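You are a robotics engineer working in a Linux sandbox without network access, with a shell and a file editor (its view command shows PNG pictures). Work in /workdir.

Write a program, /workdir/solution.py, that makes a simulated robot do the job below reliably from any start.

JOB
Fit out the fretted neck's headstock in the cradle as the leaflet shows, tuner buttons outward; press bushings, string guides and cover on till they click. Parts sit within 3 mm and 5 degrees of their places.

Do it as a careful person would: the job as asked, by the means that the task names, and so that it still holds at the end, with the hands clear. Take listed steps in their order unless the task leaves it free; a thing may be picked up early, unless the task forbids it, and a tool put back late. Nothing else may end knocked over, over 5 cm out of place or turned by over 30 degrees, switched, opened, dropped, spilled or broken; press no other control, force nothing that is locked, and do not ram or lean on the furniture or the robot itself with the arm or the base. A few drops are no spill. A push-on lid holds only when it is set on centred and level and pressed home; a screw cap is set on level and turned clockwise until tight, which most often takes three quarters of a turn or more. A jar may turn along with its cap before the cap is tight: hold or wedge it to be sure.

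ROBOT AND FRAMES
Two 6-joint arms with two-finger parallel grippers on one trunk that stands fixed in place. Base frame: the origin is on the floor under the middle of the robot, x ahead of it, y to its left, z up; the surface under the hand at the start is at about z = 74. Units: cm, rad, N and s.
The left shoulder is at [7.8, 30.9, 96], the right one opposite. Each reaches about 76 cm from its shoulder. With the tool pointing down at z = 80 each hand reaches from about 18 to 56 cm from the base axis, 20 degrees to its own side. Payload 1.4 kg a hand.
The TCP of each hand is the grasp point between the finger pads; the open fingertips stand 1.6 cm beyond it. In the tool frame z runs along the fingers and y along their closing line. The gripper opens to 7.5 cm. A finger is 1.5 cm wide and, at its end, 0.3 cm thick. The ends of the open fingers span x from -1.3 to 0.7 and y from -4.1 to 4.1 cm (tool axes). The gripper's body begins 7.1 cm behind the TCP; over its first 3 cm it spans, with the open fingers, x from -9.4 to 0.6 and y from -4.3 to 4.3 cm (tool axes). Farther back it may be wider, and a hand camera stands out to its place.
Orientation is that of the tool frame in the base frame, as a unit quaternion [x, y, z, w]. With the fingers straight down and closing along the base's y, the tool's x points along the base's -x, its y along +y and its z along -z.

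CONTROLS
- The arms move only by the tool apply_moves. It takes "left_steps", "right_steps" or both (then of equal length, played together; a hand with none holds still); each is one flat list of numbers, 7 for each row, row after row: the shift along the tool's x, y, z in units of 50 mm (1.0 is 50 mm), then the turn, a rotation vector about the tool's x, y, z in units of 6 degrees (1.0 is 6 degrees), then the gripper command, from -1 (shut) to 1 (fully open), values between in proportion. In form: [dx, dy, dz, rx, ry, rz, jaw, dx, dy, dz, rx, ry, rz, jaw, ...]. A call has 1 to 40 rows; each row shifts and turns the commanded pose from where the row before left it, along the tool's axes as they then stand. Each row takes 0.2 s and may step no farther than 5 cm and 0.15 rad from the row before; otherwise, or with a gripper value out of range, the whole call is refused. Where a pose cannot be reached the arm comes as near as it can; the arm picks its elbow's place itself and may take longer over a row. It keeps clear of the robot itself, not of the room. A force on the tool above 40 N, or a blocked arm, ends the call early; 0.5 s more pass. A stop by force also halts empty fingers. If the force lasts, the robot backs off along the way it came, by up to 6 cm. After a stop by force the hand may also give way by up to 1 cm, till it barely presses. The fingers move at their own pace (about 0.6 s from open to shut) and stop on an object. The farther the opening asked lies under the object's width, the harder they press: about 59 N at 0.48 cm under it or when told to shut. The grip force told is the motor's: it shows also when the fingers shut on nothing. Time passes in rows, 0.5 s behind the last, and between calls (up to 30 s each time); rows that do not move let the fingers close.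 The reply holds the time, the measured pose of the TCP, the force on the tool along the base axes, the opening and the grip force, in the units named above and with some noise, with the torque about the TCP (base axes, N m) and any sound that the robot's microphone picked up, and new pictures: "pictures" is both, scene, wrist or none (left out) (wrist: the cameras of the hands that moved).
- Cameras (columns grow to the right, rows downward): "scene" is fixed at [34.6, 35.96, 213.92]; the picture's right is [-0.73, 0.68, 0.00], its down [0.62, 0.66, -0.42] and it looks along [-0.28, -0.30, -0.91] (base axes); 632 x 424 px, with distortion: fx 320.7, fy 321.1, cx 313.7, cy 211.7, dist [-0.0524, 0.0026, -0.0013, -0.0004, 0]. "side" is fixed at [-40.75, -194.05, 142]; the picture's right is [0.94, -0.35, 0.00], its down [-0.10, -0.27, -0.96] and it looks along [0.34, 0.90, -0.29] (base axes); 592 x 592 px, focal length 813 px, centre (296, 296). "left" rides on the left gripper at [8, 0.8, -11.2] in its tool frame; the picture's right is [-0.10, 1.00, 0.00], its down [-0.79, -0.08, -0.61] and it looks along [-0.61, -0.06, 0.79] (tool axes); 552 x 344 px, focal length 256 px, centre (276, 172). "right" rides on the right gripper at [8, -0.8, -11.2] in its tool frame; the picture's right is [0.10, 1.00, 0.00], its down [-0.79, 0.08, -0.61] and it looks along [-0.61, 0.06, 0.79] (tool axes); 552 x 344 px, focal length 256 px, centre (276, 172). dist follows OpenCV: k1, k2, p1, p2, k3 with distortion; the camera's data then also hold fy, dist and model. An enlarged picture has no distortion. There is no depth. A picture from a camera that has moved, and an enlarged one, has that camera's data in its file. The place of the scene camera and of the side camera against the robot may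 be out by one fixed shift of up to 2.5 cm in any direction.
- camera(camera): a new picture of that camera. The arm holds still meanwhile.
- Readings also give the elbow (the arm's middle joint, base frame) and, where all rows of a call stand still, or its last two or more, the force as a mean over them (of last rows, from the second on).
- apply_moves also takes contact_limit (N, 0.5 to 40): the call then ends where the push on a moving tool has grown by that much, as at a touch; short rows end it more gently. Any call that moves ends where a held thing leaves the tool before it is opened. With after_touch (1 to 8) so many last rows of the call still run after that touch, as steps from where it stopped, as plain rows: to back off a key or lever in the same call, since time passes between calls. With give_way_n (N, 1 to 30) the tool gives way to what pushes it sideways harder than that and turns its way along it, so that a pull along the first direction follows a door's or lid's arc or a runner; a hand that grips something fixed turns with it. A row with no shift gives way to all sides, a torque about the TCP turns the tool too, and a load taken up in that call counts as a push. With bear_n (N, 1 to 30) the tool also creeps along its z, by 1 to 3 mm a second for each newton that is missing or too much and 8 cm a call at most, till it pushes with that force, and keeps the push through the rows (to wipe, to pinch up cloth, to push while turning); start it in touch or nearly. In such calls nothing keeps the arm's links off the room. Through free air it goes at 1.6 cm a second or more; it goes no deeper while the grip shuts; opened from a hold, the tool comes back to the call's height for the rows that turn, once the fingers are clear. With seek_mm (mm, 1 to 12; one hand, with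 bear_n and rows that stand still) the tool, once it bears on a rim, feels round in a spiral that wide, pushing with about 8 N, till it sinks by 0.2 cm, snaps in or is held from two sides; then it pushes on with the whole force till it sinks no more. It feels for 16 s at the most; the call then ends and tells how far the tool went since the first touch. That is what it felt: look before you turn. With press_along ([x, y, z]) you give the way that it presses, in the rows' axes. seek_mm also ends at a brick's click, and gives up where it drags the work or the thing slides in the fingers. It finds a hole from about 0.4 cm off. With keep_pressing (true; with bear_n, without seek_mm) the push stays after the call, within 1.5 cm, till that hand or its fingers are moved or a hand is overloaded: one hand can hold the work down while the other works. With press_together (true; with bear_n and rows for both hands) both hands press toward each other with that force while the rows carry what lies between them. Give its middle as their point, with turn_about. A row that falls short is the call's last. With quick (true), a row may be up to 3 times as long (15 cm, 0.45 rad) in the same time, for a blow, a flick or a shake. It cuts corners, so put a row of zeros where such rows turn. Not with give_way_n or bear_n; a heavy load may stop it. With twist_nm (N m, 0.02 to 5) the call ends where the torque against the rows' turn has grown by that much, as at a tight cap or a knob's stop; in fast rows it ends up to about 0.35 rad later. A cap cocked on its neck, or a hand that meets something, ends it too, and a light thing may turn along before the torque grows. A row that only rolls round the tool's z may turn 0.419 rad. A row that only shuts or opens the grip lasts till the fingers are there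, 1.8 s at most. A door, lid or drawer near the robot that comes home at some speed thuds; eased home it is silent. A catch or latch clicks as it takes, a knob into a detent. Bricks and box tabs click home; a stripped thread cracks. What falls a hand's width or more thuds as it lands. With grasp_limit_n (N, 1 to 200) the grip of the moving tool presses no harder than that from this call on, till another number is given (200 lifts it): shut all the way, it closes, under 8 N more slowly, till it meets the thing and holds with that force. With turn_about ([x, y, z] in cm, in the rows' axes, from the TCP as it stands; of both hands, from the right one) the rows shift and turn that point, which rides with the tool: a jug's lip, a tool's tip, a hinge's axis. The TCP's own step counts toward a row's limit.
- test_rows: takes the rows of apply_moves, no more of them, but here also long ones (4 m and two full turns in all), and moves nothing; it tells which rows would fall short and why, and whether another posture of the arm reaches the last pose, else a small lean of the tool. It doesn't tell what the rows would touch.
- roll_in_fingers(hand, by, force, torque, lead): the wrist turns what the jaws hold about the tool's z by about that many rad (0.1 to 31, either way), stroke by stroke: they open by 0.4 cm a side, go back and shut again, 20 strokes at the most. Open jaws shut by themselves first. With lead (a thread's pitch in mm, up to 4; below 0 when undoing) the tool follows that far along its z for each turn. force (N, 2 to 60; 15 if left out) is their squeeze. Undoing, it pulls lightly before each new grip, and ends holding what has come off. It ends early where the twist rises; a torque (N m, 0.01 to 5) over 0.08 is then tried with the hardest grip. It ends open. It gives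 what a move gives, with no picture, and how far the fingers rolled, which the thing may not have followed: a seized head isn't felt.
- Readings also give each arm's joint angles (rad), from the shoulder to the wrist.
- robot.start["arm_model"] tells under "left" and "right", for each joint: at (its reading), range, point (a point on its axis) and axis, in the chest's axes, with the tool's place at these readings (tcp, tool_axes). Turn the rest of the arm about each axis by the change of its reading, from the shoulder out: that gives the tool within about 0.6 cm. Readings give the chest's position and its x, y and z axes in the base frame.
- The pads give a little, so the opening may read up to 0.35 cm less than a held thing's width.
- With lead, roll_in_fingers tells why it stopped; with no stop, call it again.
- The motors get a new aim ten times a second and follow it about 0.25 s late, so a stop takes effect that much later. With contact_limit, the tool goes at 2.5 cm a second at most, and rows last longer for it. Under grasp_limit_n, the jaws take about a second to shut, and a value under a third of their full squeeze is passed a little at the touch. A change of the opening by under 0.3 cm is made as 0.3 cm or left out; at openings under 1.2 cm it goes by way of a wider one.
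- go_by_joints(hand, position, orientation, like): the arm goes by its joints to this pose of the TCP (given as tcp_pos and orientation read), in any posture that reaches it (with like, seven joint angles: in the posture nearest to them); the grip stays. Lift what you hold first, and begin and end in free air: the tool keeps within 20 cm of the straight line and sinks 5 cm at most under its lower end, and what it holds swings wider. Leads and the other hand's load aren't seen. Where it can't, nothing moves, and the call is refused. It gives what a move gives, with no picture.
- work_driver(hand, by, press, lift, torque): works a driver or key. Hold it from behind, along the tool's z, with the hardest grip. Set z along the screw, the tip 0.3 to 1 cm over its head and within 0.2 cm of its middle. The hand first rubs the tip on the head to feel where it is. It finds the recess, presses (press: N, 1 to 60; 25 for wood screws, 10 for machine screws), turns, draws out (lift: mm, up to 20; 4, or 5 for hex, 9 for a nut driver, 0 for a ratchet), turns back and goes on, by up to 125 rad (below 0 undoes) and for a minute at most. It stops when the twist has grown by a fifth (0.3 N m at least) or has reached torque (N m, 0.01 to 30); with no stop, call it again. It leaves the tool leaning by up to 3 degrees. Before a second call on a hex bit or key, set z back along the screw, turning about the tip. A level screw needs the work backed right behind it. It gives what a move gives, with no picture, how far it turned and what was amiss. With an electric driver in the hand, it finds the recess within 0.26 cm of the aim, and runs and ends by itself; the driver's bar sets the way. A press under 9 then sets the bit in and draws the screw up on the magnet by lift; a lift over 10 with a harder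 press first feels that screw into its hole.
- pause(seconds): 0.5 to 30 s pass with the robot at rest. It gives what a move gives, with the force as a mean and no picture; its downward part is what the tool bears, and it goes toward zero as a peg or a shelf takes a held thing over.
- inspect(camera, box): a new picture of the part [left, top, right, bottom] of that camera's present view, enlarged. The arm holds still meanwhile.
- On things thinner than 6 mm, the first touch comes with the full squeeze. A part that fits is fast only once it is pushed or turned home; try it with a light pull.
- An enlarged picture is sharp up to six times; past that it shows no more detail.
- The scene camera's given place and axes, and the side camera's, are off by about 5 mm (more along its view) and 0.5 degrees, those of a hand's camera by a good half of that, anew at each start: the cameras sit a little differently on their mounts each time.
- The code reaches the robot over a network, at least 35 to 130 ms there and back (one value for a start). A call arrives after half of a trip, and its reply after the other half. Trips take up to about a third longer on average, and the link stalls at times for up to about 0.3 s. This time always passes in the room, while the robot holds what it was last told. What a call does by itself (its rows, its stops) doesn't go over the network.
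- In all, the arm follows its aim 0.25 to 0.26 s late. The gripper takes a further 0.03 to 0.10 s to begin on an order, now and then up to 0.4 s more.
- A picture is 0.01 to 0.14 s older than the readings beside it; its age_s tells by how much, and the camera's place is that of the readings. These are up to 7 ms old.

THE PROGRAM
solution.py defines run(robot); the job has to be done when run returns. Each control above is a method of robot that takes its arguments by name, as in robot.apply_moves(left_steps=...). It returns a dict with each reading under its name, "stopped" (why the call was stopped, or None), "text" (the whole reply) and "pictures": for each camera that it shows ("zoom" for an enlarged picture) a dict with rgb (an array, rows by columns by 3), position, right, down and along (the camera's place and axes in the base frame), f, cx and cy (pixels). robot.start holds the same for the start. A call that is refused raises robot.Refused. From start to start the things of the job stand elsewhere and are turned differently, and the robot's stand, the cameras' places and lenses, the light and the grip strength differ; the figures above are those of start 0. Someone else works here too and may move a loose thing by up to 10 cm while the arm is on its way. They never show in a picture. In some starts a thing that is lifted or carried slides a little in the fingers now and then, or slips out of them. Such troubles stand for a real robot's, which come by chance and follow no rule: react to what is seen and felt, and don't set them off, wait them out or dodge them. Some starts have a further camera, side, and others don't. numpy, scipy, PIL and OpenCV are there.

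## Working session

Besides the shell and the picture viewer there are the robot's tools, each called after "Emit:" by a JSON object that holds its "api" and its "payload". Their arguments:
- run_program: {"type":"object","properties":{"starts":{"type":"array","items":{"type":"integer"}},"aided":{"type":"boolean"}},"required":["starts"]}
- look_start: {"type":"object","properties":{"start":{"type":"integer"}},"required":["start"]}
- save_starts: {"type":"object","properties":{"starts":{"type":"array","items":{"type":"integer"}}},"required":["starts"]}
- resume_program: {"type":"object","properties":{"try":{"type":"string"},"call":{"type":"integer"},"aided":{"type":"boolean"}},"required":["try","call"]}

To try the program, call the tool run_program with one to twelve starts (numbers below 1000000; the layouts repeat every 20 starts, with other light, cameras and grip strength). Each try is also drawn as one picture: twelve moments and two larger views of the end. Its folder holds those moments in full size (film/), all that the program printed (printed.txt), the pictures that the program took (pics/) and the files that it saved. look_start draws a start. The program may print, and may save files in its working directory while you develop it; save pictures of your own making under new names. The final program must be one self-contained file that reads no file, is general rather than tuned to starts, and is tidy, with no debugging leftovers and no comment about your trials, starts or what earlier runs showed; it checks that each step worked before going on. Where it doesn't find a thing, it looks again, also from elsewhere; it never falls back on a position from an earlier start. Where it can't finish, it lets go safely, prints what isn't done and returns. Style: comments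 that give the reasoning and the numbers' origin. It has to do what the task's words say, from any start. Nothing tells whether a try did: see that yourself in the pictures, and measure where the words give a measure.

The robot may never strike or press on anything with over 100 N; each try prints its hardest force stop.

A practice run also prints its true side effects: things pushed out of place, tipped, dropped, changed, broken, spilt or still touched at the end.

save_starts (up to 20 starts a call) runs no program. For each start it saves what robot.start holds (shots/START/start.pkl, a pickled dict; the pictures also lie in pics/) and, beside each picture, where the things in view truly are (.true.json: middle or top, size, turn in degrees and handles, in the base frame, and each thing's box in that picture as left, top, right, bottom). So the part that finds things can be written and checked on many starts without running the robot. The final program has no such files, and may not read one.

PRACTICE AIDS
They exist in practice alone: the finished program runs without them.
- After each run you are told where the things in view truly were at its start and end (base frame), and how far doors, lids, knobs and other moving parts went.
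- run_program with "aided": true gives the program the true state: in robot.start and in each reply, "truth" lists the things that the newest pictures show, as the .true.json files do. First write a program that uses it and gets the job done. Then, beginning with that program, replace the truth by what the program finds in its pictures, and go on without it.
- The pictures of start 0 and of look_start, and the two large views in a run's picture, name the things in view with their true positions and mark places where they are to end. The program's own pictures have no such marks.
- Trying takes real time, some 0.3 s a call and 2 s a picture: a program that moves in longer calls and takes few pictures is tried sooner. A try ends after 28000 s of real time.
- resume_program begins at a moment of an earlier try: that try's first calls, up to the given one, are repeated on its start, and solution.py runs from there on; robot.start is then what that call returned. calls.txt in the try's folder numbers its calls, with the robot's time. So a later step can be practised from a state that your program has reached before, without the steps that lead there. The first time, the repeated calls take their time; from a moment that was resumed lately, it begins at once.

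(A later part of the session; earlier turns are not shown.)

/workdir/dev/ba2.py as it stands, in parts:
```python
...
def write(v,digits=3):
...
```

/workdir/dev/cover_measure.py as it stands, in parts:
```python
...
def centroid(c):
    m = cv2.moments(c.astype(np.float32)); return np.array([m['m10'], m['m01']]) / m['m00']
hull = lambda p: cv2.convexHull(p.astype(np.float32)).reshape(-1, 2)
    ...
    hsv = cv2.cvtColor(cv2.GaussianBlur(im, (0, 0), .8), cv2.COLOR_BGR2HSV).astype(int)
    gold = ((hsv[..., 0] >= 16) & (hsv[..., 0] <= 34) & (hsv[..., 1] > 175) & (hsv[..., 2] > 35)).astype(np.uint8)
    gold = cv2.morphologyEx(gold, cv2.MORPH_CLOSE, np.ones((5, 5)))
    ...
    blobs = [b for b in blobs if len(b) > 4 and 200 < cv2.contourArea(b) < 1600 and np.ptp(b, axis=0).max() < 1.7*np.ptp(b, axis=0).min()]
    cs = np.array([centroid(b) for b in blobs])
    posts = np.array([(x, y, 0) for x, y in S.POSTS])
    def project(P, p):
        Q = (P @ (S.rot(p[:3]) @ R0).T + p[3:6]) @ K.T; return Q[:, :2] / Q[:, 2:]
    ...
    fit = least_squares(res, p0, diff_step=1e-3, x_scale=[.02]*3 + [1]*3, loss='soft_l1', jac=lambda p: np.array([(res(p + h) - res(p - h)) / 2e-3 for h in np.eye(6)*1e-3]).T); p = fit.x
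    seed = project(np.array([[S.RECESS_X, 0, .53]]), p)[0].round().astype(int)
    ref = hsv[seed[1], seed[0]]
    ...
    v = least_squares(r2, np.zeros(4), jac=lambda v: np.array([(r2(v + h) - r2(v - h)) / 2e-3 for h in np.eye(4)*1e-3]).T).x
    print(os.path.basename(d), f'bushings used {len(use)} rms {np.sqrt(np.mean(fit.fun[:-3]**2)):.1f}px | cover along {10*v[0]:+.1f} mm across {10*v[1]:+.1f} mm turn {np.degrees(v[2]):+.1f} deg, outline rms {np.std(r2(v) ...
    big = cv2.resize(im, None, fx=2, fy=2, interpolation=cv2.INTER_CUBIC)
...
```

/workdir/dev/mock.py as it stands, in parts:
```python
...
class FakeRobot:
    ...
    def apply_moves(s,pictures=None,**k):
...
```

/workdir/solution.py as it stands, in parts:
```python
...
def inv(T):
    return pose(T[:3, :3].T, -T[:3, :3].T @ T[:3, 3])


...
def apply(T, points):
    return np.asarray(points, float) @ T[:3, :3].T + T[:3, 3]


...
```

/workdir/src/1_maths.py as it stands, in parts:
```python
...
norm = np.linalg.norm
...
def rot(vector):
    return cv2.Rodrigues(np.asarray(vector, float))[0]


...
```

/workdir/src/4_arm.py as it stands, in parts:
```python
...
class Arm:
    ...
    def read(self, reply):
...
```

```bash
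cd /workdir && for d in runs/02[24567]_start*; do [ -f $d/log.txt ] || continue; l=$(grep "sound cover" $d/log.txt | tail -1 | sed 's/.*xy/xy/; s/sd .*//'); p=$(awk '/PRESS cover/{f=1} f&&/pressed/{print $NF; f=0}' $d/log.txt | tr '\n' ' '); [ -n "$l" ] && echo "$(basename $d) $l clicked: $p"; done; grep -h "sound cover.*TRUTH truss" runs/02*/log.txt | sed 's/.*xy/xy/; s/sd \[.*\] TRUTH/TRUTH/' | head -30; sed -n '/^class Seat/,/^class Hands/p' solution.py
```

```text
022_start101 xy [ 0.018 -0.015] h -0.001 tilt 0.7 turn 0.6  clicked: True 
022_start102 xy [ 0.028 -0.007] h -0.010 tilt 0.8 turn 0.1  clicked: True 
022_start103 xy [-0.002  0.014] h 0.015 tilt 0.3 turn 0.4  clicked: True 
022_start104 xy [ 0.033 -0.01 ] h -0.001 tilt 1.0 turn 0.0  clicked: True 
022_start105 xy [ 0.003 -0.02 ] h 0.004 tilt 0.2 turn 0.0  clicked: True 
022_start106 xy [-0.   -0.01] h 0.019 tilt 0.3 turn 0.8  clicked: True 
022_start107 xy [-0.012  0.003] h -0.015 tilt 0.9 turn 0.2  clicked: True 
022_start113 xy [ 0.032 -0.006] h -0.002 tilt 0.5 turn 0.7  clicked: True 
022_start115 xy [ 0.017 -0.012] h 0.002 tilt 0.3 turn 0.0  clicked: True 
022_start117 xy [-0.028  0.072] h 0.094 tilt 0.4 turn 0.0  clicked: True 
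022_start118 xy [ 0.02  -0.027] h -0.010 tilt 0.8 turn 0.5  clicked: True 
024_start100 xy [ 0.021 -0.021] h -0.007 tilt 0.6 turn 0.2  clicked: True 
024_start104 xy [ 0.016 -0.023] h 0.018 tilt 0.6 turn 1.8  clicked: True 
024_start106 xy [-0.005  0.013] h 0.042 tilt 0.3 turn 0.4  clicked: True 
024_start107 xy [ 0.02  -0.007] h 0.002 tilt 0.3 turn 0.4  clicked: True 
024_start108 xy [ 0.01  -0.031] h 0.015 tilt 0.5 turn 0.2  clicked: True 
024_start109 xy [-0.015 -0.02 ] h 0.017 tilt 0.7 turn 0.6  clicked: True 
024_start111 xy [-0.029 -0.005] h -0.010 tilt 0.6 turn 0.3  clicked: True 
024_start112 xy [ 0.048 -0.027] h -0.009 tilt 0.2 turn 0.1  clicked: True 
024_start114 xy [-0.386  0.021] h -0.340 tilt 1.7 turn 0.3  clicked: 
024_start116 xy [ 0.036 -0.016] h -0.030 tilt 0.2 turn 1.5  clicked: True 
024_start119 xy [ 0.021 -0.001] h 0.009 tilt 0.4 turn 1.9  clicked: True 
025_start1003 xy [-0.  0.] h 0.223 tilt 0.0 turn 0.0  clicked: 
025_start1005 xy [-0.008 -0.008] h 0.024 tilt 0.3 turn 0.1  clicked: True 
025_start120 xy [ 0.03  -0.017] h -0.010 tilt 0.5 turn 1.1  clicked: True 
025_start126 xy [ 0.01  -0.011] h 0.009 tilt 0.5 turn 0.2  clicked: True 
025_start129 xy [-0.004 -0.014] h 0.004 tilt 0.3 turn 0.3  clicked: True 
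025_start130 xy [ 0.027 -0.003] h -0.007 tilt 0.6 turn 0.4  clicked: True 
025_start131 xy [-0.002 -0.003] h 0.012 tilt 0.3 turn 0.0  clicked: True 
025_start132 xy [-0.068  0.011] h 0.020 tilt 0.4 turn 0.1  clicked: True 
025_start134 xy [-0.002  0.001] h 0.670 tilt 0.0 turn 0.0  clicked: 
025_start138 xy [ 0.041 -0.019] h -0.012 tilt 0.8 turn 0.8  clicked: True 
026_start1003 xy [ 0.016 -0.007] h 0.010 tilt 0.2 turn 0.1  clicked: True 
026_start1004 xy [ 0.004 -0.004] h 0.015 tilt 0.3 turn 0.7  clicked: True 
026_start1008 xy [-0.002 -0.021] h 0.000 tilt 0.5 turn 0.6  clicked: True 
026_start1009 xy [-0.011 -0.026] h 0.018 tilt 0.6 turn 0.2  clicked: True 
026_start134 xy [ 0.013 -0.003] h -0.010 tilt 0.4 turn 0.7  clicked: True 
026_start140 xy [-0.006  0.003] h 0.016 tilt 0.3 turn 0.2  clicked: True 
026_start146 xy [-0.008  0.014] h 0.029 tilt 0.3 turn 0.1  clicked: True 
026_start147 xy [ 0.015 -0.023] h -0.003 tilt 0.4 turn 0.0  clicked: True 
026_start152 xy [-0.001  0.   ] h -0.003 tilt 0.1 turn 0.1  clicked: True 
026_start154 xy [ 0.033 -0.003] h -0.009 tilt 0.8 turn 0.1  clicked: True 
xy [-0.041 -0.004] h 0.152 tilt 0.5 turn 0.1 TRUTH truss rod cover [52.9, -8.5, 78.5] yaw 90.0 tilt 0
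xy [-0.002  0.014] h 0.015 tilt 0.3 turn 0.4 TRUTH truss rod cover [52.9, -8.5, 78.4] yaw 90.0 tilt 0
xy [0.001 0.021] h 0.144 tilt 0.3 turn 0.2 TRUTH truss rod cover [42.9, -3.5, 78.5] yaw 90.0 tilt 0
xy [ 0.003 -0.02 ] h 0.004 tilt 0.2 turn 0.0 TRUTH truss rod cover [42.8, -3.6, 78.4] yaw 90.0 tilt 0
xy [-0.044  0.001] h 0.142 tilt 0.2 turn 0.3 TRUTH truss rod cover [47.8, -8.6, 78.5] yaw 90.0 tilt 0
xy [-0.   -0.01] h 0.019 tilt 0.3 turn 0.8 TRUTH truss rod cover [47.8, -8.6, 78.4] yaw 91.0 tilt 0
xy [-0.015  0.008] h 0.122 tilt 0.2 turn 0.1 TRUTH truss rod cover [47.8, 1.6, 78.5] yaw -90.0 tilt 0
xy [ 0.017 -0.012] h 0.002 tilt 0.3 turn 0.0 TRUTH truss rod cover [47.8, 1.5, 78.4] yaw -90.0 tilt 0
xy [0.002 0.04 ] h 0.129 tilt 0.9 turn 0.1 TRUTH truss rod cover [52.9, -13.5, 78.5] yaw -90.0 tilt 0
xy [-0.028  0.072] h 0.094 tilt 0.4 turn 0.0 TRUTH truss rod cover [52.9, -13.5, 78.4] yaw -90.0 tilt 0
xy [-0.048  0.019] h 0.116 tilt 0.4 turn 0.9 TRUTH truss rod cover [52.9, -3.5, 78.5] yaw 89.0 tilt 0
xy [ 0.02  -0.027] h -0.010 tilt 0.8 turn 0.5 TRUTH truss rod cover [52.9, -3.6, 78.4] yaw 89.0 tilt 0
xy [-0.015 -0.003] h 0.165 tilt 0.2 turn 0.4 TRUTH truss rod cover [47.8, -8.6, 78.5] yaw 90.0 tilt 0
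xy [-0.005  0.013] h 0.042 tilt 0.3 turn 0.4 TRUTH truss rod cover [47.8, -8.6, 78.4] yaw 90.0 tilt 0
xy [-0.015 -0.02 ] h 0.017 tilt 0.7 turn 0.6 TRUTH truss rod cover [47.8, 1.5, 78.4] yaw -91.0 tilt 0
xy [-0.032 -0.003] h 0.109 tilt 0.2 turn 0.4 TRUTH truss rod cover [42.8, -3.5, 78.5] yaw 90.0 tilt 0
xy [-0.029 -0.005] h -0.010 tilt 0.6 turn 0.3 TRUTH truss rod cover [42.8, -3.5, 78.4] yaw 90.0 tilt 0
xy [-0.036 -0.021] h 0.138 tilt 0.5 turn 0.1 TRUTH truss rod cover [42.8, -3.5, 78.5] yaw 90.0 tilt 0
xy [-0.008 -0.008] h 0.024 tilt 0.3 turn 0.1 TRUTH truss rod cover [42.8, -3.5, 78.4] yaw 90.0 tilt 0
xy [ 0.01  -0.011] h 0.009 tilt 0.5 turn 0.2 TRUTH truss rod cover [47.9, -8.6, 78.4] yaw 90.0 tilt 0
xy [-0.024 -0.059] h 0.120 tilt 0.3 turn 0.4 TRUTH truss rod cover [47.8, 1.5, 78.5] yaw -90.0 tilt 0
xy [-0.004 -0.014] h 0.004 tilt 0.3 turn 0.3 TRUTH truss rod cover [47.8, 1.5, 78.4] yaw -90.0 tilt 0
xy [-0.034 -0.022] h 0.138 tilt 0.1 turn 0.1 TRUTH truss rod cover [42.7, -3.6, 78.5] yaw 90.0 tilt 0
xy [-0.012  0.004] h 0.118 tilt 0.5 turn 0.7 TRUTH truss rod cover [52.8, -3.5, 78.5] yaw 89.0 tilt 0
xy [ 0.041 -0.019] h -0.012 tilt 0.8 turn 0.8 TRUTH truss rod cover [52.8, -3.5, 78.4] yaw 89.0 tilt 0
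xy [ 0.012 -0.046] h 0.137 tilt 0.6 turn 0.1 TRUTH truss rod cover [47.8, 1.5, 78.5] yaw -90.0 tilt 0
xy [-0.011 -0.026] h 0.018 tilt 0.6 turn 0.2 TRUTH truss rod cover [47.8, 1.5, 78.4] yaw -90.0 tilt 0
xy [-0.029  0.014] h 0.121 tilt 0.5 turn 0.2 TRUTH truss rod cover [47.8, -8.5, 78.5] yaw -90.0 tilt 0
xy [-0.006  0.003] h 0.016 tilt 0.3 turn 0.2 TRUTH truss rod cover [47.9, -8.5, 78.4] yaw -90.0 tilt 0
xy [-0.033  0.02 ] h 0.124 tilt 0.7 turn 0.0 TRUTH truss rod cover [52.9, -8.5, 78.5] yaw -90.0 tilt 0
class Seat:
    """Where a part belongs: T in the frame of its base.

    travel: how far above this the part first engages.  entry: how deep it must be in to be let go.
    marks: the points of the part that have to be lined up, and within: how closely."""

    def __init__(self, kind, base, T, travel, entry, marks=((0, 0),), within=0.035, clicks=False):
        self.kind, self.base, self.T, self.travel, self.entry = kind, base, T, travel, entry
        self.marks, self.within, self.clicks = level(marks, 0), within, clicks
        self.part, self.clicked, self.presses, self.done = None, False, 0, False

    @property
    def pose(self):
        return self.base.pose @ self.T

    def miss(self, part):
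        """How far the part is off: sideways, in height, in tilt and in turn."""
        T = inv(self.pose) @ part.pose
        turn = abs(np.angle(np.exp(1j * self.kind.turns * bearing(T[:, 0])))) / max(self.kind.turns, 1)
        return norm(T[:2, 3]), T[2, 3], angle(T[:3, 2], UP), turn

    def holds(self, part):
        """The job allows 3 mm and 5 degrees; a part that is truly home is well within that."""
        sideways, height, tilt, turn = self.miss(part)
        ends = apply(inv(self.pose) @ part.pose, self.marks)[:, 2]
        return sideways < 0.22 and abs(height) < 0.17 and max(tilt, turn) < 4 * DEG and ends.max() < 0.17 + 0.01 * norm(self.marks)


def alike(kind, T):
    """The poses that look the same as T.  A round part that lies keeps its y axis level."""
    count = kind.turns or (24 if abs(T[2, 2]) > 0.99 else 2)
    return [T @ at(0, 0, 0, 2 * np.pi * i / count) for i in range(count)]


def twins(kind, poses):
    """These poses and, if the part looks the same so, the same ones turned by half a turn."""
    return poses if kind.turns == 1 else np.concatenate([poses, poses @ at(0, 0, 0, np.pi)])


def closings(P, hold):
    """Headings of the tool at which the pads close level on this hold of a part at P."""
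    if hold.axis is None and abs(P[2, 2]) > 0.9:
        return np.arange(24) * 15 * DEG
    axis = unit(np.cross(UP, P[:3, 2]) if hold.axis is None else P[:3, :3] @ hold.axis)
    return bearing(axis) + np.array([-90, 90] if abs(axis[2]) < 0.45 else []) * DEG


def tip_corner(R):
    """The lowest point of the fingertips, between the fingers, in the tool's frame."""
    return np.array([np.interp(R[2, 0], (-0.08, 0.08), (TIP_FRONT, TIP_BACK)), 0, TIP_Z])


def grasp(kind, P, hold, yaw, pitch):
    """The tool's pose for this hold.  Leaning fingers take the part near their lowest corner."""
    R, point = tool_axes(yaw, pitch), apply(P, hold.point)
    if kind is NECK:                                  # the pads meet it as the hold says, however it is tilted
        axis = P[:3, :3] @ hold.axis
        R = swing(axis * [1, 1, 0], axis) @ R
    depth = min(hold.depth, point[2] - apply(P, kind.shape.corners)[:, 2].min() - 0.08)
    corner = tip_corner(R)
    x = (TIP_FRONT + TIP_BACK) / 2 + 0.3 * np.clip(pitch / (35 * DEG), -1, 1)
    return pose(R, point - R @ [x, 0, TIP_Z + (depth - R[2, 0] * (x - corner[0])) / R[2, 2]])


def canonical(kind, hold, G):
    """The tool's pose in a part's frame; a round part is spun so that the closing line is along y."""
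    return G if kind.turns or hold.rough else at(0, 0, 0, np.pi / 2 - bearing(G[:, 1 if hold.axis is None else 0])) @ G


# falls: the part is let go in a pose that it may not keep.
Way = collections.namedtuple('Way', 'cost part arm hold yaw pitch opening goal falls', defaults=[False])


class Planner:
    """Chooses the arm, the grasp and the goal for a part, by way of the bench if it must be taken anew."""

    REGRASP = 4.0                                     # on the scale of Arm.strain, where 1 is a slightly awkward pose
    CLEAR, GRAZING = 0.02, -0.15                      # least room round the fingers: as a rule, and as a last resort

    def __init__(self, scene):
        self.scene, self.rooms, self.failures = scene, {}, []
        self.least_room = self.CLEAR

    def shun(self):
        """Notes that the last errand came to nothing, so that the next try is made otherwise."""
        self.failures += filter(None, [self.scene.errand])

    def awkwardness(self, arm, poses, strict=True):
        """Upright fingers are best: past 35 degrees the camera comes close to the bench and sees little."""
        lean = acos(-poses[..., 2, 2])
        cost = arm.strain(poses, 0.1 if strict else 0.03) + 1.8 * lean ** 2 + 25 * np.maximum(lean - 36 * DEG, 0)
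        for T in (T for other, T in self.failures if other is arm):           # within some 3 cm and 20 degrees
            turn = np.sum((poses[..., :3, :3] - T[:3, :3]) ** 2, (-1, -2)) / 2
            cost += 3 * np.exp(-np.sum((poses[..., :2, 3] - T[:2, 3]) ** 2, -1) / 9 - turn / 0.12)
        return np.where(lean < (56 if strict else 62) * DEG, cost + 8 * abs(poses[..., 2, 1]), np.inf)

    def ending(self, arm, kind, poses):
        """The cost of tool poses at which a part is let go."""
        # A guide's knob hides its pin from a camera within 33 degrees of its axis.
        slope = acos(poses[..., 2, :3] @ unit(arm.lens[:3, 3] - TIP_Z * UP))
        return self.awkwardness(arm, poses) + (kind is GUIDE) * 6 * np.maximum(33 * DEG - slope, 0)

    def crowding(self, arm, T, width, part, P=None):
        """A cost for little room round the fingers, or for the trunk in the camera's way.  The part counts only if it lies at P."""
        key = (arm.side, round(width, 2), P is None, T.round(2).tobytes())
        if key not in self.rooms:
            room = self.scene.room(arm, T, width, skip=[part], limit=0.45, planning=True)
            for shape, F in arm.fingers(T, width) if P is not None else []:
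                room = gap(shape, F, part.shape, P, room)
            blind = TRUNK.solids[0].hides(apply(raised(T, 4), [arm.lens[:3, 3]]), T[:3, 3], 0.5)[0]
            self.rooms[key] = 8 * (0.45 - room) + 6 * blind if room > self.least_room else np.inf
        return self.rooms[key]

    def grasps(self, kind, P, holds=None):
        """All (hold, yaw, pitch) for a part at P, the tool's poses, and these in the part's frame."""
        choices = [(hold, yaw, pitch * DEG)
                   for hold in holds or kind.holds for yaw in closings(P, hold) for pitch in range(-40, 46, 5)]
        tools = np.array([grasp(kind, P, *choice) for choice in choices]).reshape(-1, 4, 4)
        relative = np.array([canonical(kind, choice[0], inv(P) @ T) for choice, T in zip(choices, tools)]).reshape(-1, 4, 4)
        return choices, tools, relative

    def cheapest(self, part, P, goals, extra=0.0, holds=None):
        """The best clear way from P to one of the goal poses (where the part is let go; each may cost extra), or None."""
        choices, tools, relative = self.grasps(part.kind, P, holds)
        if not choices:
            return None
        ends, holding = np.array(goals) @ relative[:, None], np.array([choice[0].cost for choice in choices])
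        costs = np.array([(self.awkwardness(arm, tools) + holding)[:, None] + self.ending(arm, part.kind, ends) + extra
                          for arm in self.scene.arms])
        best, found = Way(np.inf, *[None] * 7), 0
        for a, i, j in zip(*np.unravel_index(np.argsort(costs, axis=None), costs.shape)):
            if costs[a, i, j] >= best.cost or found > 30:
                break
            arm, hold = self.scene.arms[a], choices[i][0]
            cost, opening = min((self.crowding(arm, tools[i], width, part, P), width) for width in hold.width + np.array([1, 0.5]))
            # Shut, the fingers must not have caught anything else, such as a peg that the part lies against.
            if cost < np.inf and self.crowding(arm, tools[i], hold.width - 0.3, part) < np.inf:
                cost += costs[a, i, j] + self.crowding(arm, ends[i, j], hold.width + 0.6, part) / 2
                found += cost < np.inf
                if cost < best.cost:
                    best = Way(cost, part, arm, *choices[i], opening, j)
        return best if best.cost < np.inf else None

    def free_places(self, part):
        """A few points on the open bench that both arms reach, far from everything else."""
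        scene = self.scene
        grid = np.mgrid[BENCH_X[0]:BENCH_X[1] - 5:1.5, BOARD_HALF + 4:BENCH_Y[1] - 5:1.5].reshape(2, -1).T
        points = apply(scene.cradle.T, level(grid, 0))
        points = points[np.max([norm(points[:, :2] - arm.foot[:2], axis=1) for arm in scene.arms], 0) < 62]
        room = np.full(len(points), 7.0)
        for thing in scene.things:
            if thing is not part:
                local = apply(inv(thing.pose), points + UP)
                room = np.min([room] + [solid.distance(local) for solid in thing.shape.solids], 0)
        score = room - 0.08 * np.max([norm(points[:, :2] - arm.foot[:2], axis=1) for arm in scene.arms], 0)
        score[room < part.shape.radius + 1] = -np.inf
        places = []
        while len(places) < 4 and score.max() > -np.inf:
            places.append(points[score.argmax()])
            score[norm(points - places[-1], axis=1) < 7] = -np.inf
        return places

    def spots(self, part, step):
        """Frames on the free places, turned all round in steps of so many degrees."""
        spots = np.array([at(*place, yaw * DEG) for place in self.free_places(part) for yaw in range(0, 360, step)])
        if not len(spots):
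            raise Setback('no room on the bench')
        return spots

    def stopovers(self, part):
        """Poses on the open bench (rests x spots) that the part can be laid down in."""
        if part is self.scene.neck:
            return self.scene.berth[None, None]
        return self.spots(part, 20) @ np.array(part.kind.rests)[:, None]

    def seat_goals(self, seats):
        """(seat, pose in its base's frame) for all that a part may take, and the poses at which it can be let go."""
        goals = [(seat, T) for seat in seats for T in alike(seat.kind, seat.T)]
        return goals, [raised(seat.base.pose @ T, seat.travel - seat.entry) for seat, T in goals]

    def plan(self, parts, seats):
        """The next move as a Way whose goal is (seat, pose), or (None, pose) for a stop on the bench."""
        kind, (goals, poses) = parts[0].kind, self.seat_goals(seats)
        for least_room in (self.CLEAR, self.GRAZING):
            self.rooms, self.least_room = {}, least_room
            ways = [way._replace(goal=goals[way.goal]) for part in parts if (way := self.cheapest(part, part.pose, poses))]
            if kind.rests and not any(way.cost < self.REGRASP + 4 for way in ways):
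                ways += [way for part in parts for way in self.detours(part, poses)]
            for remedy in (self.righting, self.moving, self.clearing) if kind.rests else [self.moving]:
                ways = ways or list(filter(None, map(remedy, parts)))
            if ways:
                return min(ways, key=lambda way: way.cost)
        raise Setback(f'no grasp for a {kind.name}')

    def detours(self, part, finals):
        """Good ways to poses on the bench from which the part can then go to its seat, with the cost of both moves."""
        kind = part.kind
        for rank, stops in enumerate(self.stopovers(part)):
            choices, tools, relative = self.grasps(kind, stops[0])
            tools, ends = (stops @ inv(stops[0]))[:, None] @ tools, np.array(finals) @ relative[:, None]
            goals, onward = twins(kind, stops), np.full(len(stops), np.inf)
            for arm in self.scene.arms:
                lasts = [hold.cost + costs.min() + self.crowding(arm, poses[costs.argmin()], hold.width + 0.6, part) / 2
                         if costs.min() < np.inf else np.inf
                         for (hold, *_), poses, costs in zip(choices, ends, self.ending(arm, kind, ends))]
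                onward = np.minimum(onward, (self.awkwardness(arm, tools) + lasts).min(1))
            for _ in range(4):                        # that estimate leaves out the room for the fingers at the stop
                way = self.cheapest(part, part.pose, goals, np.resize(onward, len(goals)))
                if way is None:
                    break
                i = way.goal % len(stops)
                further = self.cheapest(part, stops[i], finals)
                if further:
                    cost = way.cost - onward[i] + self.REGRASP + further.cost + 0.2 * rank
                    yield way._replace(cost=cost, goal=(None, goals[way.goal]))
                    if further.cost < onward[i] + 4:
                        break
                onward[i] = np.inf

    def righting(self, part):
        """A way to turn an overturned part as far toward upright as a hand can, some 80 degrees, and let it fall the rest."""
        kind, up = part.kind, part.pose[2, :3]
        tilt = angle(up, UP)
        if tilt < (45 if kind.turns else 120) * DEG:  # a round part can be fitted from where it lies on its side
            return None
        axes = [Y] if not kind.turns else [X, Y] if tilt > 170 * DEG else [unit(np.cross(up, UP))]
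        tips = np.array([kind.set_down(rot(axis * max(tilt - turn * DEG, 0))) for axis in axes for turn in range(65, 86, 5)])
        goals = twins(kind, (self.spots(part, 40)[:, None] @ tips).reshape(-1, 4, 4))
        heights = goals[:, 2] @ [*kind.balance, 1] - BENCH_Z
        way = self.cheapest(part, part.pose, goals, 40 * acos(goals[:, 2, 2]) + 6 * heights)
        return way and way._replace(goal=(None, goals[way.goal]), falls=True)

    def moving(self, part):
        """A way to lay a part on the open bench, where the hand has more freedom."""
        goals = twins(part.kind, self.stopovers(part).reshape(-1, 4, 4))
        way = self.cheapest(part, part.pose, goals, acos(goals[:, 2, 2]))
        return way and way._replace(goal=(None, goals[way.goal]))

    def clearing(self, part):
        """A way to take a part that lies against something however the fingers fit, and lay it in the open as it is."""
        P, corners, holds = part.pose, apply(part.pose, part.shape.corners), []
        for yaw in np.arange(0, 180, 12) * DEG:
            axis, across = rot(yaw * UP)[:, :2].T
            extent = (corners - part.place) @ axis
            for shift in (-0.35, 0, 0.35):
                point = part.place + (extent.min() + extent.max()) / 2 * axis + shift * across
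                holds.append(Hold(apply(inv(P), point), axis @ P[:3, :3], np.ptp(extent), 0.4, 2 * abs(shift), rough=True))
        rest = part.kind.set_down(P[:3, :3])
        goals = [at(*place, turn * DEG) @ rest for place in self.free_places(part) for turn in (-45, 0, 45)]
        way = self.cheapest(part, P, goals, holds=holds) if goals else None
        return way and way._replace(goal=(None, goals[way.goal]), falls=True)

    def placing(self, arm, poses):
        """Which of these poses the part in the hand is best let go at.  It never sits quite as planned, so the limits are wider."""
        tools = np.array(poses) @ inv(arm.held.T)
        costs = self.awkwardness(arm, tools, strict=False)
        for i in np.argsort(costs)[:40]:
            room = self.scene.room(arm, tools[i], arm.width + 0.6, limit=0.45, planning=True)
            costs[i] += 4 * (0.45 - room) - 100 if room > -0.12 else np.inf
        if costs.min() > 0:
            raise Setback(f'the {arm.held.kind.name} cannot be set down as it is held')
        return costs.argmin()

    def pressing(self, part, point, opening, favourite):
        """An arm and the tool's axes for bearing down with the fingertips on this point."""
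        self.rooms, self.least_room = {}, self.CLEAR
        axes = [tool_axes(yaw * DEG, pitch * DEG) for yaw in range(-120, 121, 10) for pitch in range(5, 46, 5)]
        tools = np.array([pose(R, point - R @ tip_corner(R)) for R in axes])
        best = (np.inf,)
        for arm in self.scene.arms:
            costs = self.awkwardness(arm, tools)
            costs += 0.5 * np.array([norm(unrot(R.T @ arm.tool[:3, :3])) for R in axes]) if arm is favourite else 2.5
            for i in np.argsort(costs)[:25]:
                if costs[i] < best[0]:
                    best = min(best, (costs[i] + self.crowding(arm, raised(tools[i], 0.2), opening, part), arm.side, i))
        if best[0] == np.inf:
            raise Setback(f'no way to press on the {part.kind.name}')
        return self.scene.arms[best[1] == 'right'], axes[best[2]]


# --------------------------------------------------------------------------------- handling

def slip(part, shift, turn):
    """Covariance for a held part that has slid between the pads, which keep it from moving across them."""
    hold = part.hold
    spin = scatter(np.eye(4), hold.point, np.r_[0, 0, 0, turn * hold.rounded])
    turn = turn * min(1, 5 / part.shape.radius)
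    return scatter(part.T, hold.point, [shift, shift / 5, shift, turn / 3, turn, turn / 3]) + spin


def withdrawn(T, part, width, spare):
    """The tool drawn up from T till both fingertips are that far above the part; the fingers stay in their planes."""
    lowest = apply(T, tip_corner(T))[2] - abs(T[2, 1]) * width / 2
    way = UP - T[2, 1] * T[:3, 1]
    return pose(T[:3, :3], T[:3, 3] + way / way[2] * (apply(part.pose, part.shape.corners)[:, 2].max() + spare - lowest))


class Hands:
```

```bash
cd /workdir && python3 - <<'EOF'
p='dev/cover_measure.py'; s=open(p).read()
a=s.index("    gold = ((hsv"); b=s.index("    cs = np.array")
s=s[:a]+'''    blobs = []
    for sat in (175, 160, 145, 130, 115):
        gold = ((hsv[..., 0] >= 16) & (hsv[..., 0] <= 36) & (hsv[..., 1] > sat) & (hsv[..., 2] > 25)).astype(np.uint8)
        gold = cv2.morphologyEx(cv2.morphologyEx(gold, cv2.MORPH_CLOSE, np.ones((5, 5))), cv2.MORPH_OPEN, np.ones((3, 3)))
        for c in cv2.findContours(gold, cv2.RETR_EXTERNAL, cv2.CHAIN_APPROX_NONE)[0]:
            b = hull(c.reshape(-1, 2))
            if len(b) > 4 and 330 < cv2.contourArea(b) < 1600 and np.ptp(b, axis=0).max() < 1.6*np.ptp(b, axis=0).min() and all(np.linalg.norm(centroid(b) - centroid(o)) > 12 for o in blobs):
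                blobs.append(b)
'''+s[b:]
a=s.index("    seed = project"); b=s.index("    print(os.path")
s=s[:a]+'''    g = cv2.GaussianBlur(im.astype(np.float32), (0, 0), .6)
    lin = (g / 255) ** 2.2
    ratio = (lin[..., 1] / (lin[..., 2] + 1e-4)).astype(np.float32)          # green over red: low on the wood, whatever the shade
    def edges(P, pad=0):
        """support points of a silhouette and the colour edge along their normals"""
        q = hull(P).astype(float); n = np.roll(q, -1, 0) - q
        L = np.r_[0, np.cumsum(np.linalg.norm(n, axis=1))]; t = np.linspace(0, L[-1], 60, endpoint=False); i = np.searchsorted(L, t, 'right') - 1
        pts = q[i] + n[i] * ((t - L[i]) / (L[i+1] - L[i]))[:, None]; N = n[i][:, ::-1] * [1, -1]; N /= np.linalg.norm(N, axis=1)[:, None]
        N *= np.sign(np.sum((pts - q.mean(0)) * N, 1))[:, None]
        u = np.arange(-5, 5.01, .25); G = (pts[:, None] + u[:, None] * N[:, None]).astype(np.float32)
        prof = cv2.remap(ratio, G[..., 0], G[..., 1], cv2.INTER_LINEAR); dr = prof[:, :-4] - prof[:, 4:]
        return N, np.sum(pts * N, 1) + u[2:-2][dr.argmax(1)]
    jac = lambda fn, n: lambda x: np.array([(fn(x + h) - fn(x - h)) / 2e-3 for h in np.eye(n)*1e-3]).T
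    for _ in range(3):
        E = [edges(project(flange + c, p)) for c in posts]
        r1 = lambda x: np.r_[np.concatenate([(project(flange + c, x) @ N.T).max(0) + x[6] - e for c, (N, e) in zip(posts, E)]), x[:3] / .05]
        fit = least_squares(r1, np.r_[p[:6], 0], jac=jac(r1, 7), loss='cauchy', f_scale=.5); p = fit.x
    model = lambda v: project(cover @ S.rot([0, 0, v[2]]).T + [S.RECESS_X + v[0], v[1], 0], p)
    v = np.zeros(4)
    for _ in range(4):
        N, e = edges(model(v))
        r2 = lambda v: (model(v) @ N.T).max(0) + v[3] - e
        v = least_squares(r2, v, jac=jac(r2, 4), loss='cauchy', f_scale=.5).x
'''+s[b:]
s=s.replace("rms {np.sqrt(np.mean(fit.fun[:-3]**2)):.1f}px","median {np.median(abs(fit.fun[:-3])):.2f}px").replace("outline rms {np.std(r2(v)):.1f}px","outline median {np.median(abs(r2(v))):.2f}px")
open(p,'w').write(s)
EOF
PYTHONDONTWRITEBYTECODE=1 python3 dev/cover_measure.py
```

```text
031_start200 bushings used 5 median 0.60px | cover along -1.6 mm across +1.6 mm turn +1.4 deg, outline median 0.25px
031_start201 bushings used 4 median 0.58px | cover along -1.2 mm across +0.9 mm turn +2.3 deg, outline median 0.15px
031_start202 bushings used 5 median 0.67px | cover along -1.1 mm across +1.6 mm turn +2.7 deg, outline median 0.36px
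031_start203 bushings used 5 median 0.57px | cover along -0.4 mm across +0.7 mm turn +1.8 deg, outline median 0.17px
031_start204 bushings used 6 median 0.51px | cover along -1.3 mm across +2.0 mm turn +1.7 deg, outline median 0.21px
031_start205 bushings used 5 median 0.55px | cover along -0.9 mm across +0.5 mm turn -0.0 deg, outline median 0.17px
031_start206 bushings used 4 median 0.64px | cover along -0.7 mm across +1.2 mm turn +1.4 deg, outline median 0.17px
031_start207 bushings used 5 median 0.47px | cover along -0.4 mm across +0.9 mm turn +1.2 deg, outline median 0.22px
031_start208 bushings used 4 median 0.66px | cover along -0.7 mm across +1.3 mm turn +0.9 deg, outline median 0.18px
031_start209 bushings used 3 median 0.78px | cover along +0.1 mm across +0.9 mm turn +3.8 deg, outline median 1.61px
031_start210 bushings used 2 median 0.83px | cover along -3.3 mm across -2.3 mm turn +4.0 deg, outline median 0.80px
031_start211 bushings used 3 median 1.50px | cover along -1.2 mm across +0.5 mm turn +12.2 deg, outline median 1.83px
032_start212 bushings used 5 median 0.55px | cover along -0.2 mm across +0.9 mm turn +1.6 deg, outline median 0.22px
032_start213 bushings used 4 median 0.51px | cover along -1.5 mm across +2.0 mm turn +2.2 deg, outline median 0.25px
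032_start214 bushings used 5 median 0.59px | cover along -0.5 mm across +1.2 mm turn +2.4 deg, outline median 0.34px
032_start215 bushings used 5 median 0.66px | cover along -0.9 mm across +1.5 mm turn +1.5 deg, outline median 0.25px
032_start216 bushings used 1 median 1.34px | cover along +0.8 mm across +0.7 mm turn +0.1 deg, outline median 1.21px
032_start217 bushings used 5 median 0.45px | cover along -1.4 mm across +1.6 mm turn +1.9 deg, outline median 0.30px
032_start218 bushings used 6 median 0.63px | cover along -0.5 mm across +1.1 mm turn +0.6 deg, outline median 0.20px
032_start219 bushings used 4 median 0.51px | cover along -1.3 mm across +2.0 mm turn +3.0 deg, outline median 0.21px
```

```bash
cd /workdir && cat > dev/probe_cover.py <<'EOF'
import numpy as np


def things(reply):
    t = reply.get('truth') or []
    return t['things'] if isinstance(t, dict) else t


def run(robot):
    found = {}
    for side in ('left', 'right'):
        r = robot.camera(camera=side)
        found.update({t['name']: t for t in things(r)})
        nut = next((t for t in found.values() if 'nut' in t['name']), None)
        if nut is None:
            continue
        c = r['pictures'][side]
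        d = np.array(nut['centre']) + [0, 4, -1] - c['position']
        z = d @ c['along']
        u, v = c['cx'] + c['f'] * (d @ c['right']) / z, c['cy'] + c['f'] * (d @ c['down']) / z
        if z > 0 and 30 < u < 520 and 25 < v < 320:
            found.update({t['name']: t for t in things(robot.inspect(camera=side, box=[u - 28, v - 20, u + 28, v + 20]))})
    for t in found.values():
        if any(w in t['name'] for w in ('cover', 'fretted', 'nut')):
            print(t['name'], t['centre'], 'yaw', t.get('yaw'), 'tilt', t.get('tilt'))
EOF
cp dev/probe_cover.py solution.py; for s in 031_start209 031_start210 031_start211 032_start216; do echo $s $(grep -n "inspect\|camera" runs/$s/calls.txt | tail -1); done
```

```text
031_start209 1395:1395 1781.5 s inspect
031_start210 1583:1583 1962.6 s inspect
031_start211 1460:1460 1881.8 s inspect
032_start216 1333:1333 1596.4 s inspect
```

Emit:
{"api": "resume_program", "payload": {"try": "031_start211", "call": 1460, "aided": true}}

```text
start 211: the program ran to its end; ended at 1882 s after 3 calls; force stops 0; side effects: none; picture: runs/033_start211/film.png
truly, at the start (base frame, cm): fretted neck middle [25.1, -30.9, 75.3], turned -87.0 degrees; machine head middle [23.9, 23.2, 75.9], turned 11.0 degrees; machine head middle [21.8, 5.1, 75.9], turned -112.0 degrees; machine head middle [29.9, 18.3, 75.9], turned -103.0 degrees; machine head middle [28.8, 30.2, 75.9], turned 167.0 degrees; machine head middle [30.6, 24.7, 75.9], turned -73.0 degrees; machine head middle [30.3, 13.3, 75.9], turned -93.0 degrees; slotted bone nut middle [40.6, 30.7, 74.6], turned -108.0 degrees; tuner bushing middle [37.5, 20.6, 76.0], turned -45.0 degrees; tuner bushing middle [45.6, 14.3, 74.6], turned -153.0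 degrees; tuner bushing middle [50.4, 29.6, 74.6], turned 175.0 degrees; tuner bushing middle [36.0, 30.8, 74.6], turned 30.0 degrees; tuner bushing middle [29.2, 3.8, 74.6], turned -12.0 degrees; tuner bushing middle [45.9, 28.2, 74.6], turned 102.0 degrees; truss rod cover middle [20.2, 13.2, 74.6], turned 95.0 degrees; bushing block middle [44.2, 21.0, 75.1], turned -90.0 degrees
truly, at the end (base frame, cm): fretted neck middle [42.7, -22.5, 78.4], turned -90.0 degrees; machine head middle [39.2, 1.8, 77.9], turned 90.0 degrees; machine head middle [39.2, -2.0, 77.9], turned 91.0 degrees; machine head middle [46.4, -2.0, 77.9], turned -89.0 degrees; machine head middle [39.2, 5.6, 77.9], turned 90.0 degrees; machine head middle [46.4, 1.8, 77.9], turned -91.0 degrees; slotted bone nut middle [42.6, -7.5, 79.6], turned -91.0 degrees; tuner bushing middle [40.3, 5.6, 78.3], turned -26.0 degrees; tuner bushing middle [45.1, 1.8, 78.3], turned -109.0 degrees; tuner bushing middle [45.1, -2.0, 78.3], turned 145.0 degrees; tuner bushing middle [40.3, 1.8, 78.3], turned 20.0 degrees; tuner bushing middle [45.1, 5.6, 78.3], turned 8.0 degrees; tuner bushing middle [40.3, -2.0, 78.3], turned -48.0 degrees; string guide middle [41.5, -0.1, 78.6], turned -127.0 degrees; string guide middle [43.9, -0.1, 78.6], turned 179.0 degrees; truss rod cover middle [42.7, -3.5, 78.4], turned 90.0 degrees
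fretted neck [42.7, -22.5, 78.4] yaw -90.0 tilt 0
slotted bone nut [42.6, -7.5, 79.6] yaw -91.0 tilt 0
```

Emit:
{"api": "resume_program", "payload": {"try": "031_start210", "call": 1583, "aided": true}}

```text
start 210: the program ran to its end; ended at 1963 s after 4 calls; force stops 0; side effects: none; picture: runs/034_start210/film.png
truly, at the start (base frame, cm): fretted neck middle [36.1, -29.5, 75.2], turned -90.0 degrees; machine head middle [40.7, 10.9, 75.9], turned -50.0 degrees; machine head middle [32.1, 22.0, 75.9], turned -77.0 degrees; machine head middle [33.7, 14.0, 75.9], turned 27.0 degrees; machine head middle [41.8, 22.5, 75.9], turned 5.0 degrees; machine head middle [30.9, 31.3, 75.9], turned 0.0 degrees; machine head middle [46.5, 31.3, 75.9], turned 31.0 degrees; slotted bone nut middle [42.4, 3.2, 74.6], turned -174.0 degrees; tuner bushing middle [37.3, 21.0, 74.6], turned 174.0 degrees; tuner bushing middle [55.0, 29.6, 74.6], turned 162.0 degrees; tuner bushing middle [35.4, 28.3, 74.6], turned -24.0 degrees; tuner bushing middle [51.4, 31.2, 74.6], turned -33.0 degrees; tuner bushing middle [57.9, 33.9, 74.6], turned 33.0 degrees; tuner bushing middle [32.4, 7.1, 74.6], turned 55.0 degrees; string guide middle [34.2, 33.9, 74.6], turned -113.0 degrees; string guide middle [28.7, 2.1, 74.6], turned -57.0 degrees
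truly, at the end (base frame, cm): fretted neck middle [52.9, -22.4, 78.4], turned -90.0 degrees; machine head middle [56.5, 5.6, 77.9], turned -90.0 degrees; machine head middle [56.5, -2.0, 77.9], turned -90.0 degrees; machine head middle [49.3, 5.7, 77.9], turned 90.0 degrees; machine head middle [49.3, -1.9, 77.9], turned 90.0 degrees; machine head middle [56.5, 1.8, 77.9], turned -90.0 degrees; machine head middle [49.3, 1.9, 77.9], turned 90.0 degrees; slotted bone nut middle [52.9, -7.5, 79.6], turned -90.0 degrees; tuner bushing middle [50.5, 5.6, 78.3], turned 144.0 degrees; tuner bushing middle [55.3, 1.8, 78.3], turned 129.0 degrees; tuner bushing middle [55.3, 5.6, 78.3], turned -54.0 degrees; tuner bushing middle [55.3, -2.0, 78.3], turned -54.0 degrees; tuner bushing middle [50.5, 1.8, 78.3], turned -36.0 degrees; tuner bushing middle [50.5, -2.0, 78.3], turned 56.0 degrees; string guide middle [54.1, -0.1, 78.6], turned 66.0 degrees; string guide middle [51.7, -0.1, 78.6], turned -150.0 degrees
fretted neck [52.9, -22.4, 78.4] yaw -90.0 tilt 0
slotted bone nut [52.9, -7.5, 79.6] yaw -90.0 tilt 0
```

Emit:
{"api": "resume_program", "payload": {"try": "031_start209", "call": 1395, "aided": true}}

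```text
start 209: the program ran to its end; ended at 1782 s after 3 calls; force stops 0; side effects: none; picture: runs/035_start209/film.png
truly, at the start (base frame, cm): fretted neck middle [34.2, -29.5, 75.3], turned -88.0 degrees; machine head middle [30.0, 23.7, 75.9], turned -106.0 degrees; machine head middle [27.4, 14.0, 75.9], turned 97.0 degrees; machine head middle [39.9, 35.2, 75.9], turned -170.0 degrees; machine head middle [31.4, 35.9, 75.9], turned -117.0 degrees; machine head middle [35.2, 11.0, 75.9], turned -141.0 degrees; machine head middle [53.6, 36.2, 75.9], turned 176.0 degrees; slotted bone nut middle [24.4, 23.0, 74.6], turned -29.0 degrees; tuner bushing middle [25.4, -2.7, 74.6], turned 57.0 degrees; tuner bushing middle [48.9, 22.8, 76.0], turned 124.0 degrees; tuner bushing middle [38.5, 6.0, 74.6], turned 140.0 degrees; tuner bushing middle [30.8, 28.5, 74.6], turned -94.0 degrees; tuner bushing middle [38.4, 29.0, 74.6], turned 2.0 degrees; tuner bushing middle [55.0, 24.4, 76.0], turned -117.0 degrees; string guide middle [45.2, 34.2, 74.6], turned 86.0 degrees; string guide middle [32.7, 18.1, 74.6], turned -83.0 degrees
truly, at the end (base frame, cm): fretted neck middle [47.8, -17.5, 78.4], turned -90.0 degrees; machine head middle [51.5, 10.6, 77.9], turned -90.0 degrees; machine head middle [44.2, 10.6, 77.9], turned 90.0 degrees; machine head middle [44.2, 6.8, 77.9], turned 90.0 degrees; machine head middle [44.2, 3.0, 77.9], turned 89.0 degrees; machine head middle [51.5, 6.8, 77.9], turned -91.0 degrees; machine head middle [51.5, 3.0, 77.9], turned -91.0 degrees; slotted bone nut middle [47.7, -2.5, 79.6], turned 90.0 degrees; tuner bushing middle [45.4, 3.0, 78.3], turned 117.0 degrees; tuner bushing middle [45.4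, 10.6, 78.3], turned 109.0 degrees; tuner bushing middle [50.2, 10.6, 78.3], turned -174.0 degrees; tuner bushing middle [50.2, 6.8, 78.3], turned -109.0 degrees; tuner bushing middle [45.4, 6.8, 78.3], turned -12.0 degrees; tuner bushing middle [50.2, 3.0, 78.3], turned -76.0 degrees; string guide middle [49.0, 4.9, 78.6], turned 169.0 degrees; string guide middle [46.6, 4.9, 78.6], turned -90.0 degrees
fretted neck [47.8, -17.5, 78.4] yaw -90.0 tilt 0
slotted bone nut [47.7, -2.5, 79.6] yaw 90.0 tilt 0
```

Emit:
{"api": "resume_program", "payload": {"try": "032_start216", "call": 1333, "aided": true}}

```text
start 216: the program ran to its end; ended at 1597 s after 4 calls; force stops 0; side effects: none; picture: runs/036_start216/film.png
truly, at the start (base frame, cm): fretted neck middle [43.3, -26.2, 75.3], turned -94.0 degrees; machine head middle [47.6, 29.1, 75.9], turned -45.0 degrees; machine head middle [50.4, 38.5, 75.9], turned -95.0 degrees; machine head middle [41.3, 16.1, 75.9], turned -73.0 degrees; machine head middle [61.6, 37.5, 75.9], turned -44.0 degrees; machine head middle [41.1, 29.9, 75.9], turned -7.0 degrees; machine head middle [46.6, 22.1, 75.9], turned 121.0 degrees; slotted bone nut middle [38.0, 10.4, 74.6], turned -145.0 degrees; tuner bushing middle [51.9, 22.8, 76.0], turned 145.0 degrees; tuner bushing middle [61.7, 29.2, 76.0], turned 105.0 degrees; tuner bushing middle [33.8, 35.6, 74.6], turned 148.0 degrees; tuner bushing middle [36.7, 20.5, 74.6], turned -66.0 degrees; tuner bushing middle [41.7, 24.0, 74.6], turned -73.0 degrees; tuner bushing middle [40.8, 36.4, 74.6], turned 73.0 degrees; string guide middle [48.8, 34.8, 74.6], turned -153.0 degrees; string guide middle [59.7, 18.5, 74.6], turned 5.0 degrees
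truly, at the end (base frame, cm): fretted neck middle [57.9, -17.6, 78.4], turned -90.0 degrees; machine head middle [61.5, 2.9, 77.9], turned -90.0 degrees; machine head middle [54.3, 2.9, 77.9], turned 90.0 degrees; machine head middle [61.5, 10.5, 77.9], turned -90.0 degrees; machine head middle [61.5, 6.7, 77.9], turned -90.0 degrees; machine head middle [54.3, 6.7, 77.9], turned 90.0 degrees; machine head middle [54.3, 10.5, 77.9], turned 90.0 degrees; slotted bone nut middle [58.0, -2.6, 79.6], turned 91.0 degrees; tuner bushing middle [55.5, 6.7, 78.3], turned 114.0 degrees; tuner bushing middle [60.3, 2.9, 78.3], turned 76.0 degrees; tuner bushing middle [60.3, 6.7, 78.3], turned 104.0 degrees; tuner bushing middle [55.5, 2.9, 78.3], turned -76.0 degrees; tuner bushing middle [55.5, 10.5, 78.3], turned -86.0 degrees; tuner bushing middle [60.3, 10.5, 78.3], turned 28.0 degrees; string guide middle [56.7, 4.8, 78.6], turned 106.0 degrees; string guide middle [59.1, 4.8, 78.6], turned 165.0 degrees
fretted neck [57.9, -17.6, 78.4] yaw -90.0 tilt 0
slotted bone nut [58.0, -2.6, 79.6] yaw 91.0 tilt 0
truss rod cover [57.9, 1.4, 78.4] yaw 90.0 tilt 0
```

```bash
cd /workdir && cat > dev/probe_cover.py <<'EOF'
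import numpy as np
from scipy.spatial.transform import Rotation


def things(reply):
    t = reply.get('truth') or []
    return t['things'] if isinstance(t, dict) else t


def run(robot):
    r = robot.start
    for side in ('right', 'left'):
        for _ in range(7):
            # swing the view toward the heel, so that the far tuners leave the picture
            axis = Rotation.from_quat(r[side + '_orientation']).inv().apply([0, 0, -1.0])
            r = robot.apply_moves(**{side + '_steps': [0, 0, 0, *(axis * 0.7), 0] * 2}, pictures='wrist')
            cover = [t for t in things(r) if 'cover' in t['name']]
            if cover:
                print(cover[0]['name'], cover[0]['centre'], 'yaw', cover[0].get('yaw'), 'tilt', cover[0].get('tilt'))
                return
    print('cover never listed')
EOF
cp dev/probe_cover.py solution.py
```

```text
(no output)
```

Emit:
{"api": "resume_program", "payload": {"try": "031_start209", "call": 1395, "aided": true}}

```text
start 209: the program ran to its end; ended at 1796 s after 14 calls; force stops 0; side effects: none; picture: runs/037_start209/film.png
truly, at the start (base frame, cm): fretted neck middle [34.2, -29.5, 75.3], turned -88.0 degrees; machine head middle [30.0, 23.7, 75.9], turned -106.0 degrees; machine head middle [27.4, 14.0, 75.9], turned 97.0 degrees; machine head middle [39.9, 35.2, 75.9], turned -170.0 degrees; machine head middle [31.4, 35.9, 75.9], turned -117.0 degrees; machine head middle [35.2, 11.0, 75.9], turned -141.0 degrees; machine head middle [53.6, 36.2, 75.9], turned 176.0 degrees; slotted bone nut middle [24.4, 23.0, 74.6], turned -29.0 degrees; tuner bushing middle [25.4, -2.7, 74.6], turned 57.0 degrees; tuner bushing middle [48.9, 22.8, 76.0], turned 124.0 degrees; tuner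 bushing middle [38.5, 6.0, 74.6], turned 140.0 degrees; tuner bushing middle [30.8, 28.5, 74.6], turned -94.0 degrees; tuner bushing middle [38.4, 29.0, 74.6], turned 2.0 degrees; tuner bushing middle [55.0, 24.4, 76.0], turned -117.0 degrees; string guide middle [45.2, 34.2, 74.6], turned 86.0 degrees; string guide middle [32.7, 18.1, 74.6], turned -83.0 degrees
truly, at the end (base frame, cm): fretted neck middle [47.8, -17.5, 78.4], turned -90.0 degrees; machine head middle [51.5, 10.6, 77.9], turned -90.0 degrees; machine head middle [44.2, 10.6, 77.9], turned 90.0 degrees; machine head middle [44.2, 6.8, 77.9], turned 90.0 degrees; machine head middle [44.2, 3.0, 77.9], turned 89.0 degrees; machine head middle [51.5, 6.8, 77.9], turned -91.0 degrees; machine head middle [51.5, 3.0, 77.9], turned -91.0 degrees; slotted bone nut middle [47.7, -2.5, 79.6], turned 90.0 degrees; tuner bushing middle [45.4, 3.0, 78.3], turned 117.0 degrees; tuner bushing middle [45.4, 10.6, 78.3], turned 109.0 degrees; tuner bushing middle [50.2, 10.6, 78.3], turned -174.0 degrees; tuner bushing middle [50.2, 6.8, 78.3], turned -109.0 degrees; tuner bushing middle [45.4, 6.8, 78.3], turned -12.0 degrees; tuner bushing middle [50.2, 3.0, 78.3], turned -76.0 degrees; string guide middle [49.0, 4.9, 78.6], turned 169.0 degrees; string guide middle [46.6, 4.9, 78.6], turned -90.0 degrees
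cover never listed
```

Emit:
{"api": "resume_program", "payload": {"try": "031_start210", "call": 1583, "aided": true}}

```text
start 210: the program ran to its end; ended at 1977 s after 14 calls; force stops 0; side effects: none; picture: runs/038_start210/film.png
truly, at the start (base frame, cm): fretted neck middle [36.1, -29.5, 75.2], turned -90.0 degrees; machine head middle [40.7, 10.9, 75.9], turned -50.0 degrees; machine head middle [32.1, 22.0, 75.9], turned -77.0 degrees; machine head middle [33.7, 14.0, 75.9], turned 27.0 degrees; machine head middle [41.8, 22.5, 75.9], turned 5.0 degrees; machine head middle [30.9, 31.3, 75.9], turned 0.0 degrees; machine head middle [46.5, 31.3, 75.9], turned 31.0 degrees; slotted bone nut middle [42.4, 3.2, 74.6], turned -174.0 degrees; tuner bushing middle [37.3, 21.0, 74.6], turned 174.0 degrees; tuner bushing middle [55.0, 29.6, 74.6], turned 162.0 degrees; tuner bushing middle [35.4, 28.3, 74.6], turned -24.0 degrees; tuner bushing middle [51.4, 31.2, 74.6], turned -33.0 degrees; tuner bushing middle [57.9, 33.9, 74.6], turned 33.0 degrees; tuner bushing middle [32.4, 7.1, 74.6], turned 55.0 degrees; string guide middle [34.2, 33.9, 74.6], turned -113.0 degrees; string guide middle [28.7, 2.1, 74.6], turned -57.0 degrees
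truly, at the end (base frame, cm): fretted neck middle [52.9, -22.4, 78.4], turned -90.0 degrees; machine head middle [56.5, 5.6, 77.9], turned -90.0 degrees; machine head middle [56.5, -2.0, 77.9], turned -90.0 degrees; machine head middle [49.3, 5.7, 77.9], turned 90.0 degrees; machine head middle [49.3, -1.9, 77.9], turned 90.0 degrees; machine head middle [56.5, 1.8, 77.9], turned -90.0 degrees; machine head middle [49.3, 1.9, 77.9], turned 90.0 degrees; slotted bone nut middle [52.9, -7.5, 79.6], turned -90.0 degrees; tuner bushing middle [50.5, 5.6, 78.3], turned 144.0 degrees; tuner bushing middle [55.3, 1.8, 78.3], turned 129.0 degrees; tuner bushing middle [55.3, 5.6, 78.3], turned -54.0 degrees; tuner bushing middle [55.3, -2.0, 78.3], turned -54.0 degrees; tuner bushing middle [50.5, 1.8, 78.3], turned -36.0 degrees; tuner bushing middle [50.5, -2.0, 78.3], turned 56.0 degrees; string guide middle [54.1, -0.1, 78.6], turned 66.0 degrees; string guide middle [51.7, -0.1, 78.6], turned -150.0 degrees
cover never listed
```

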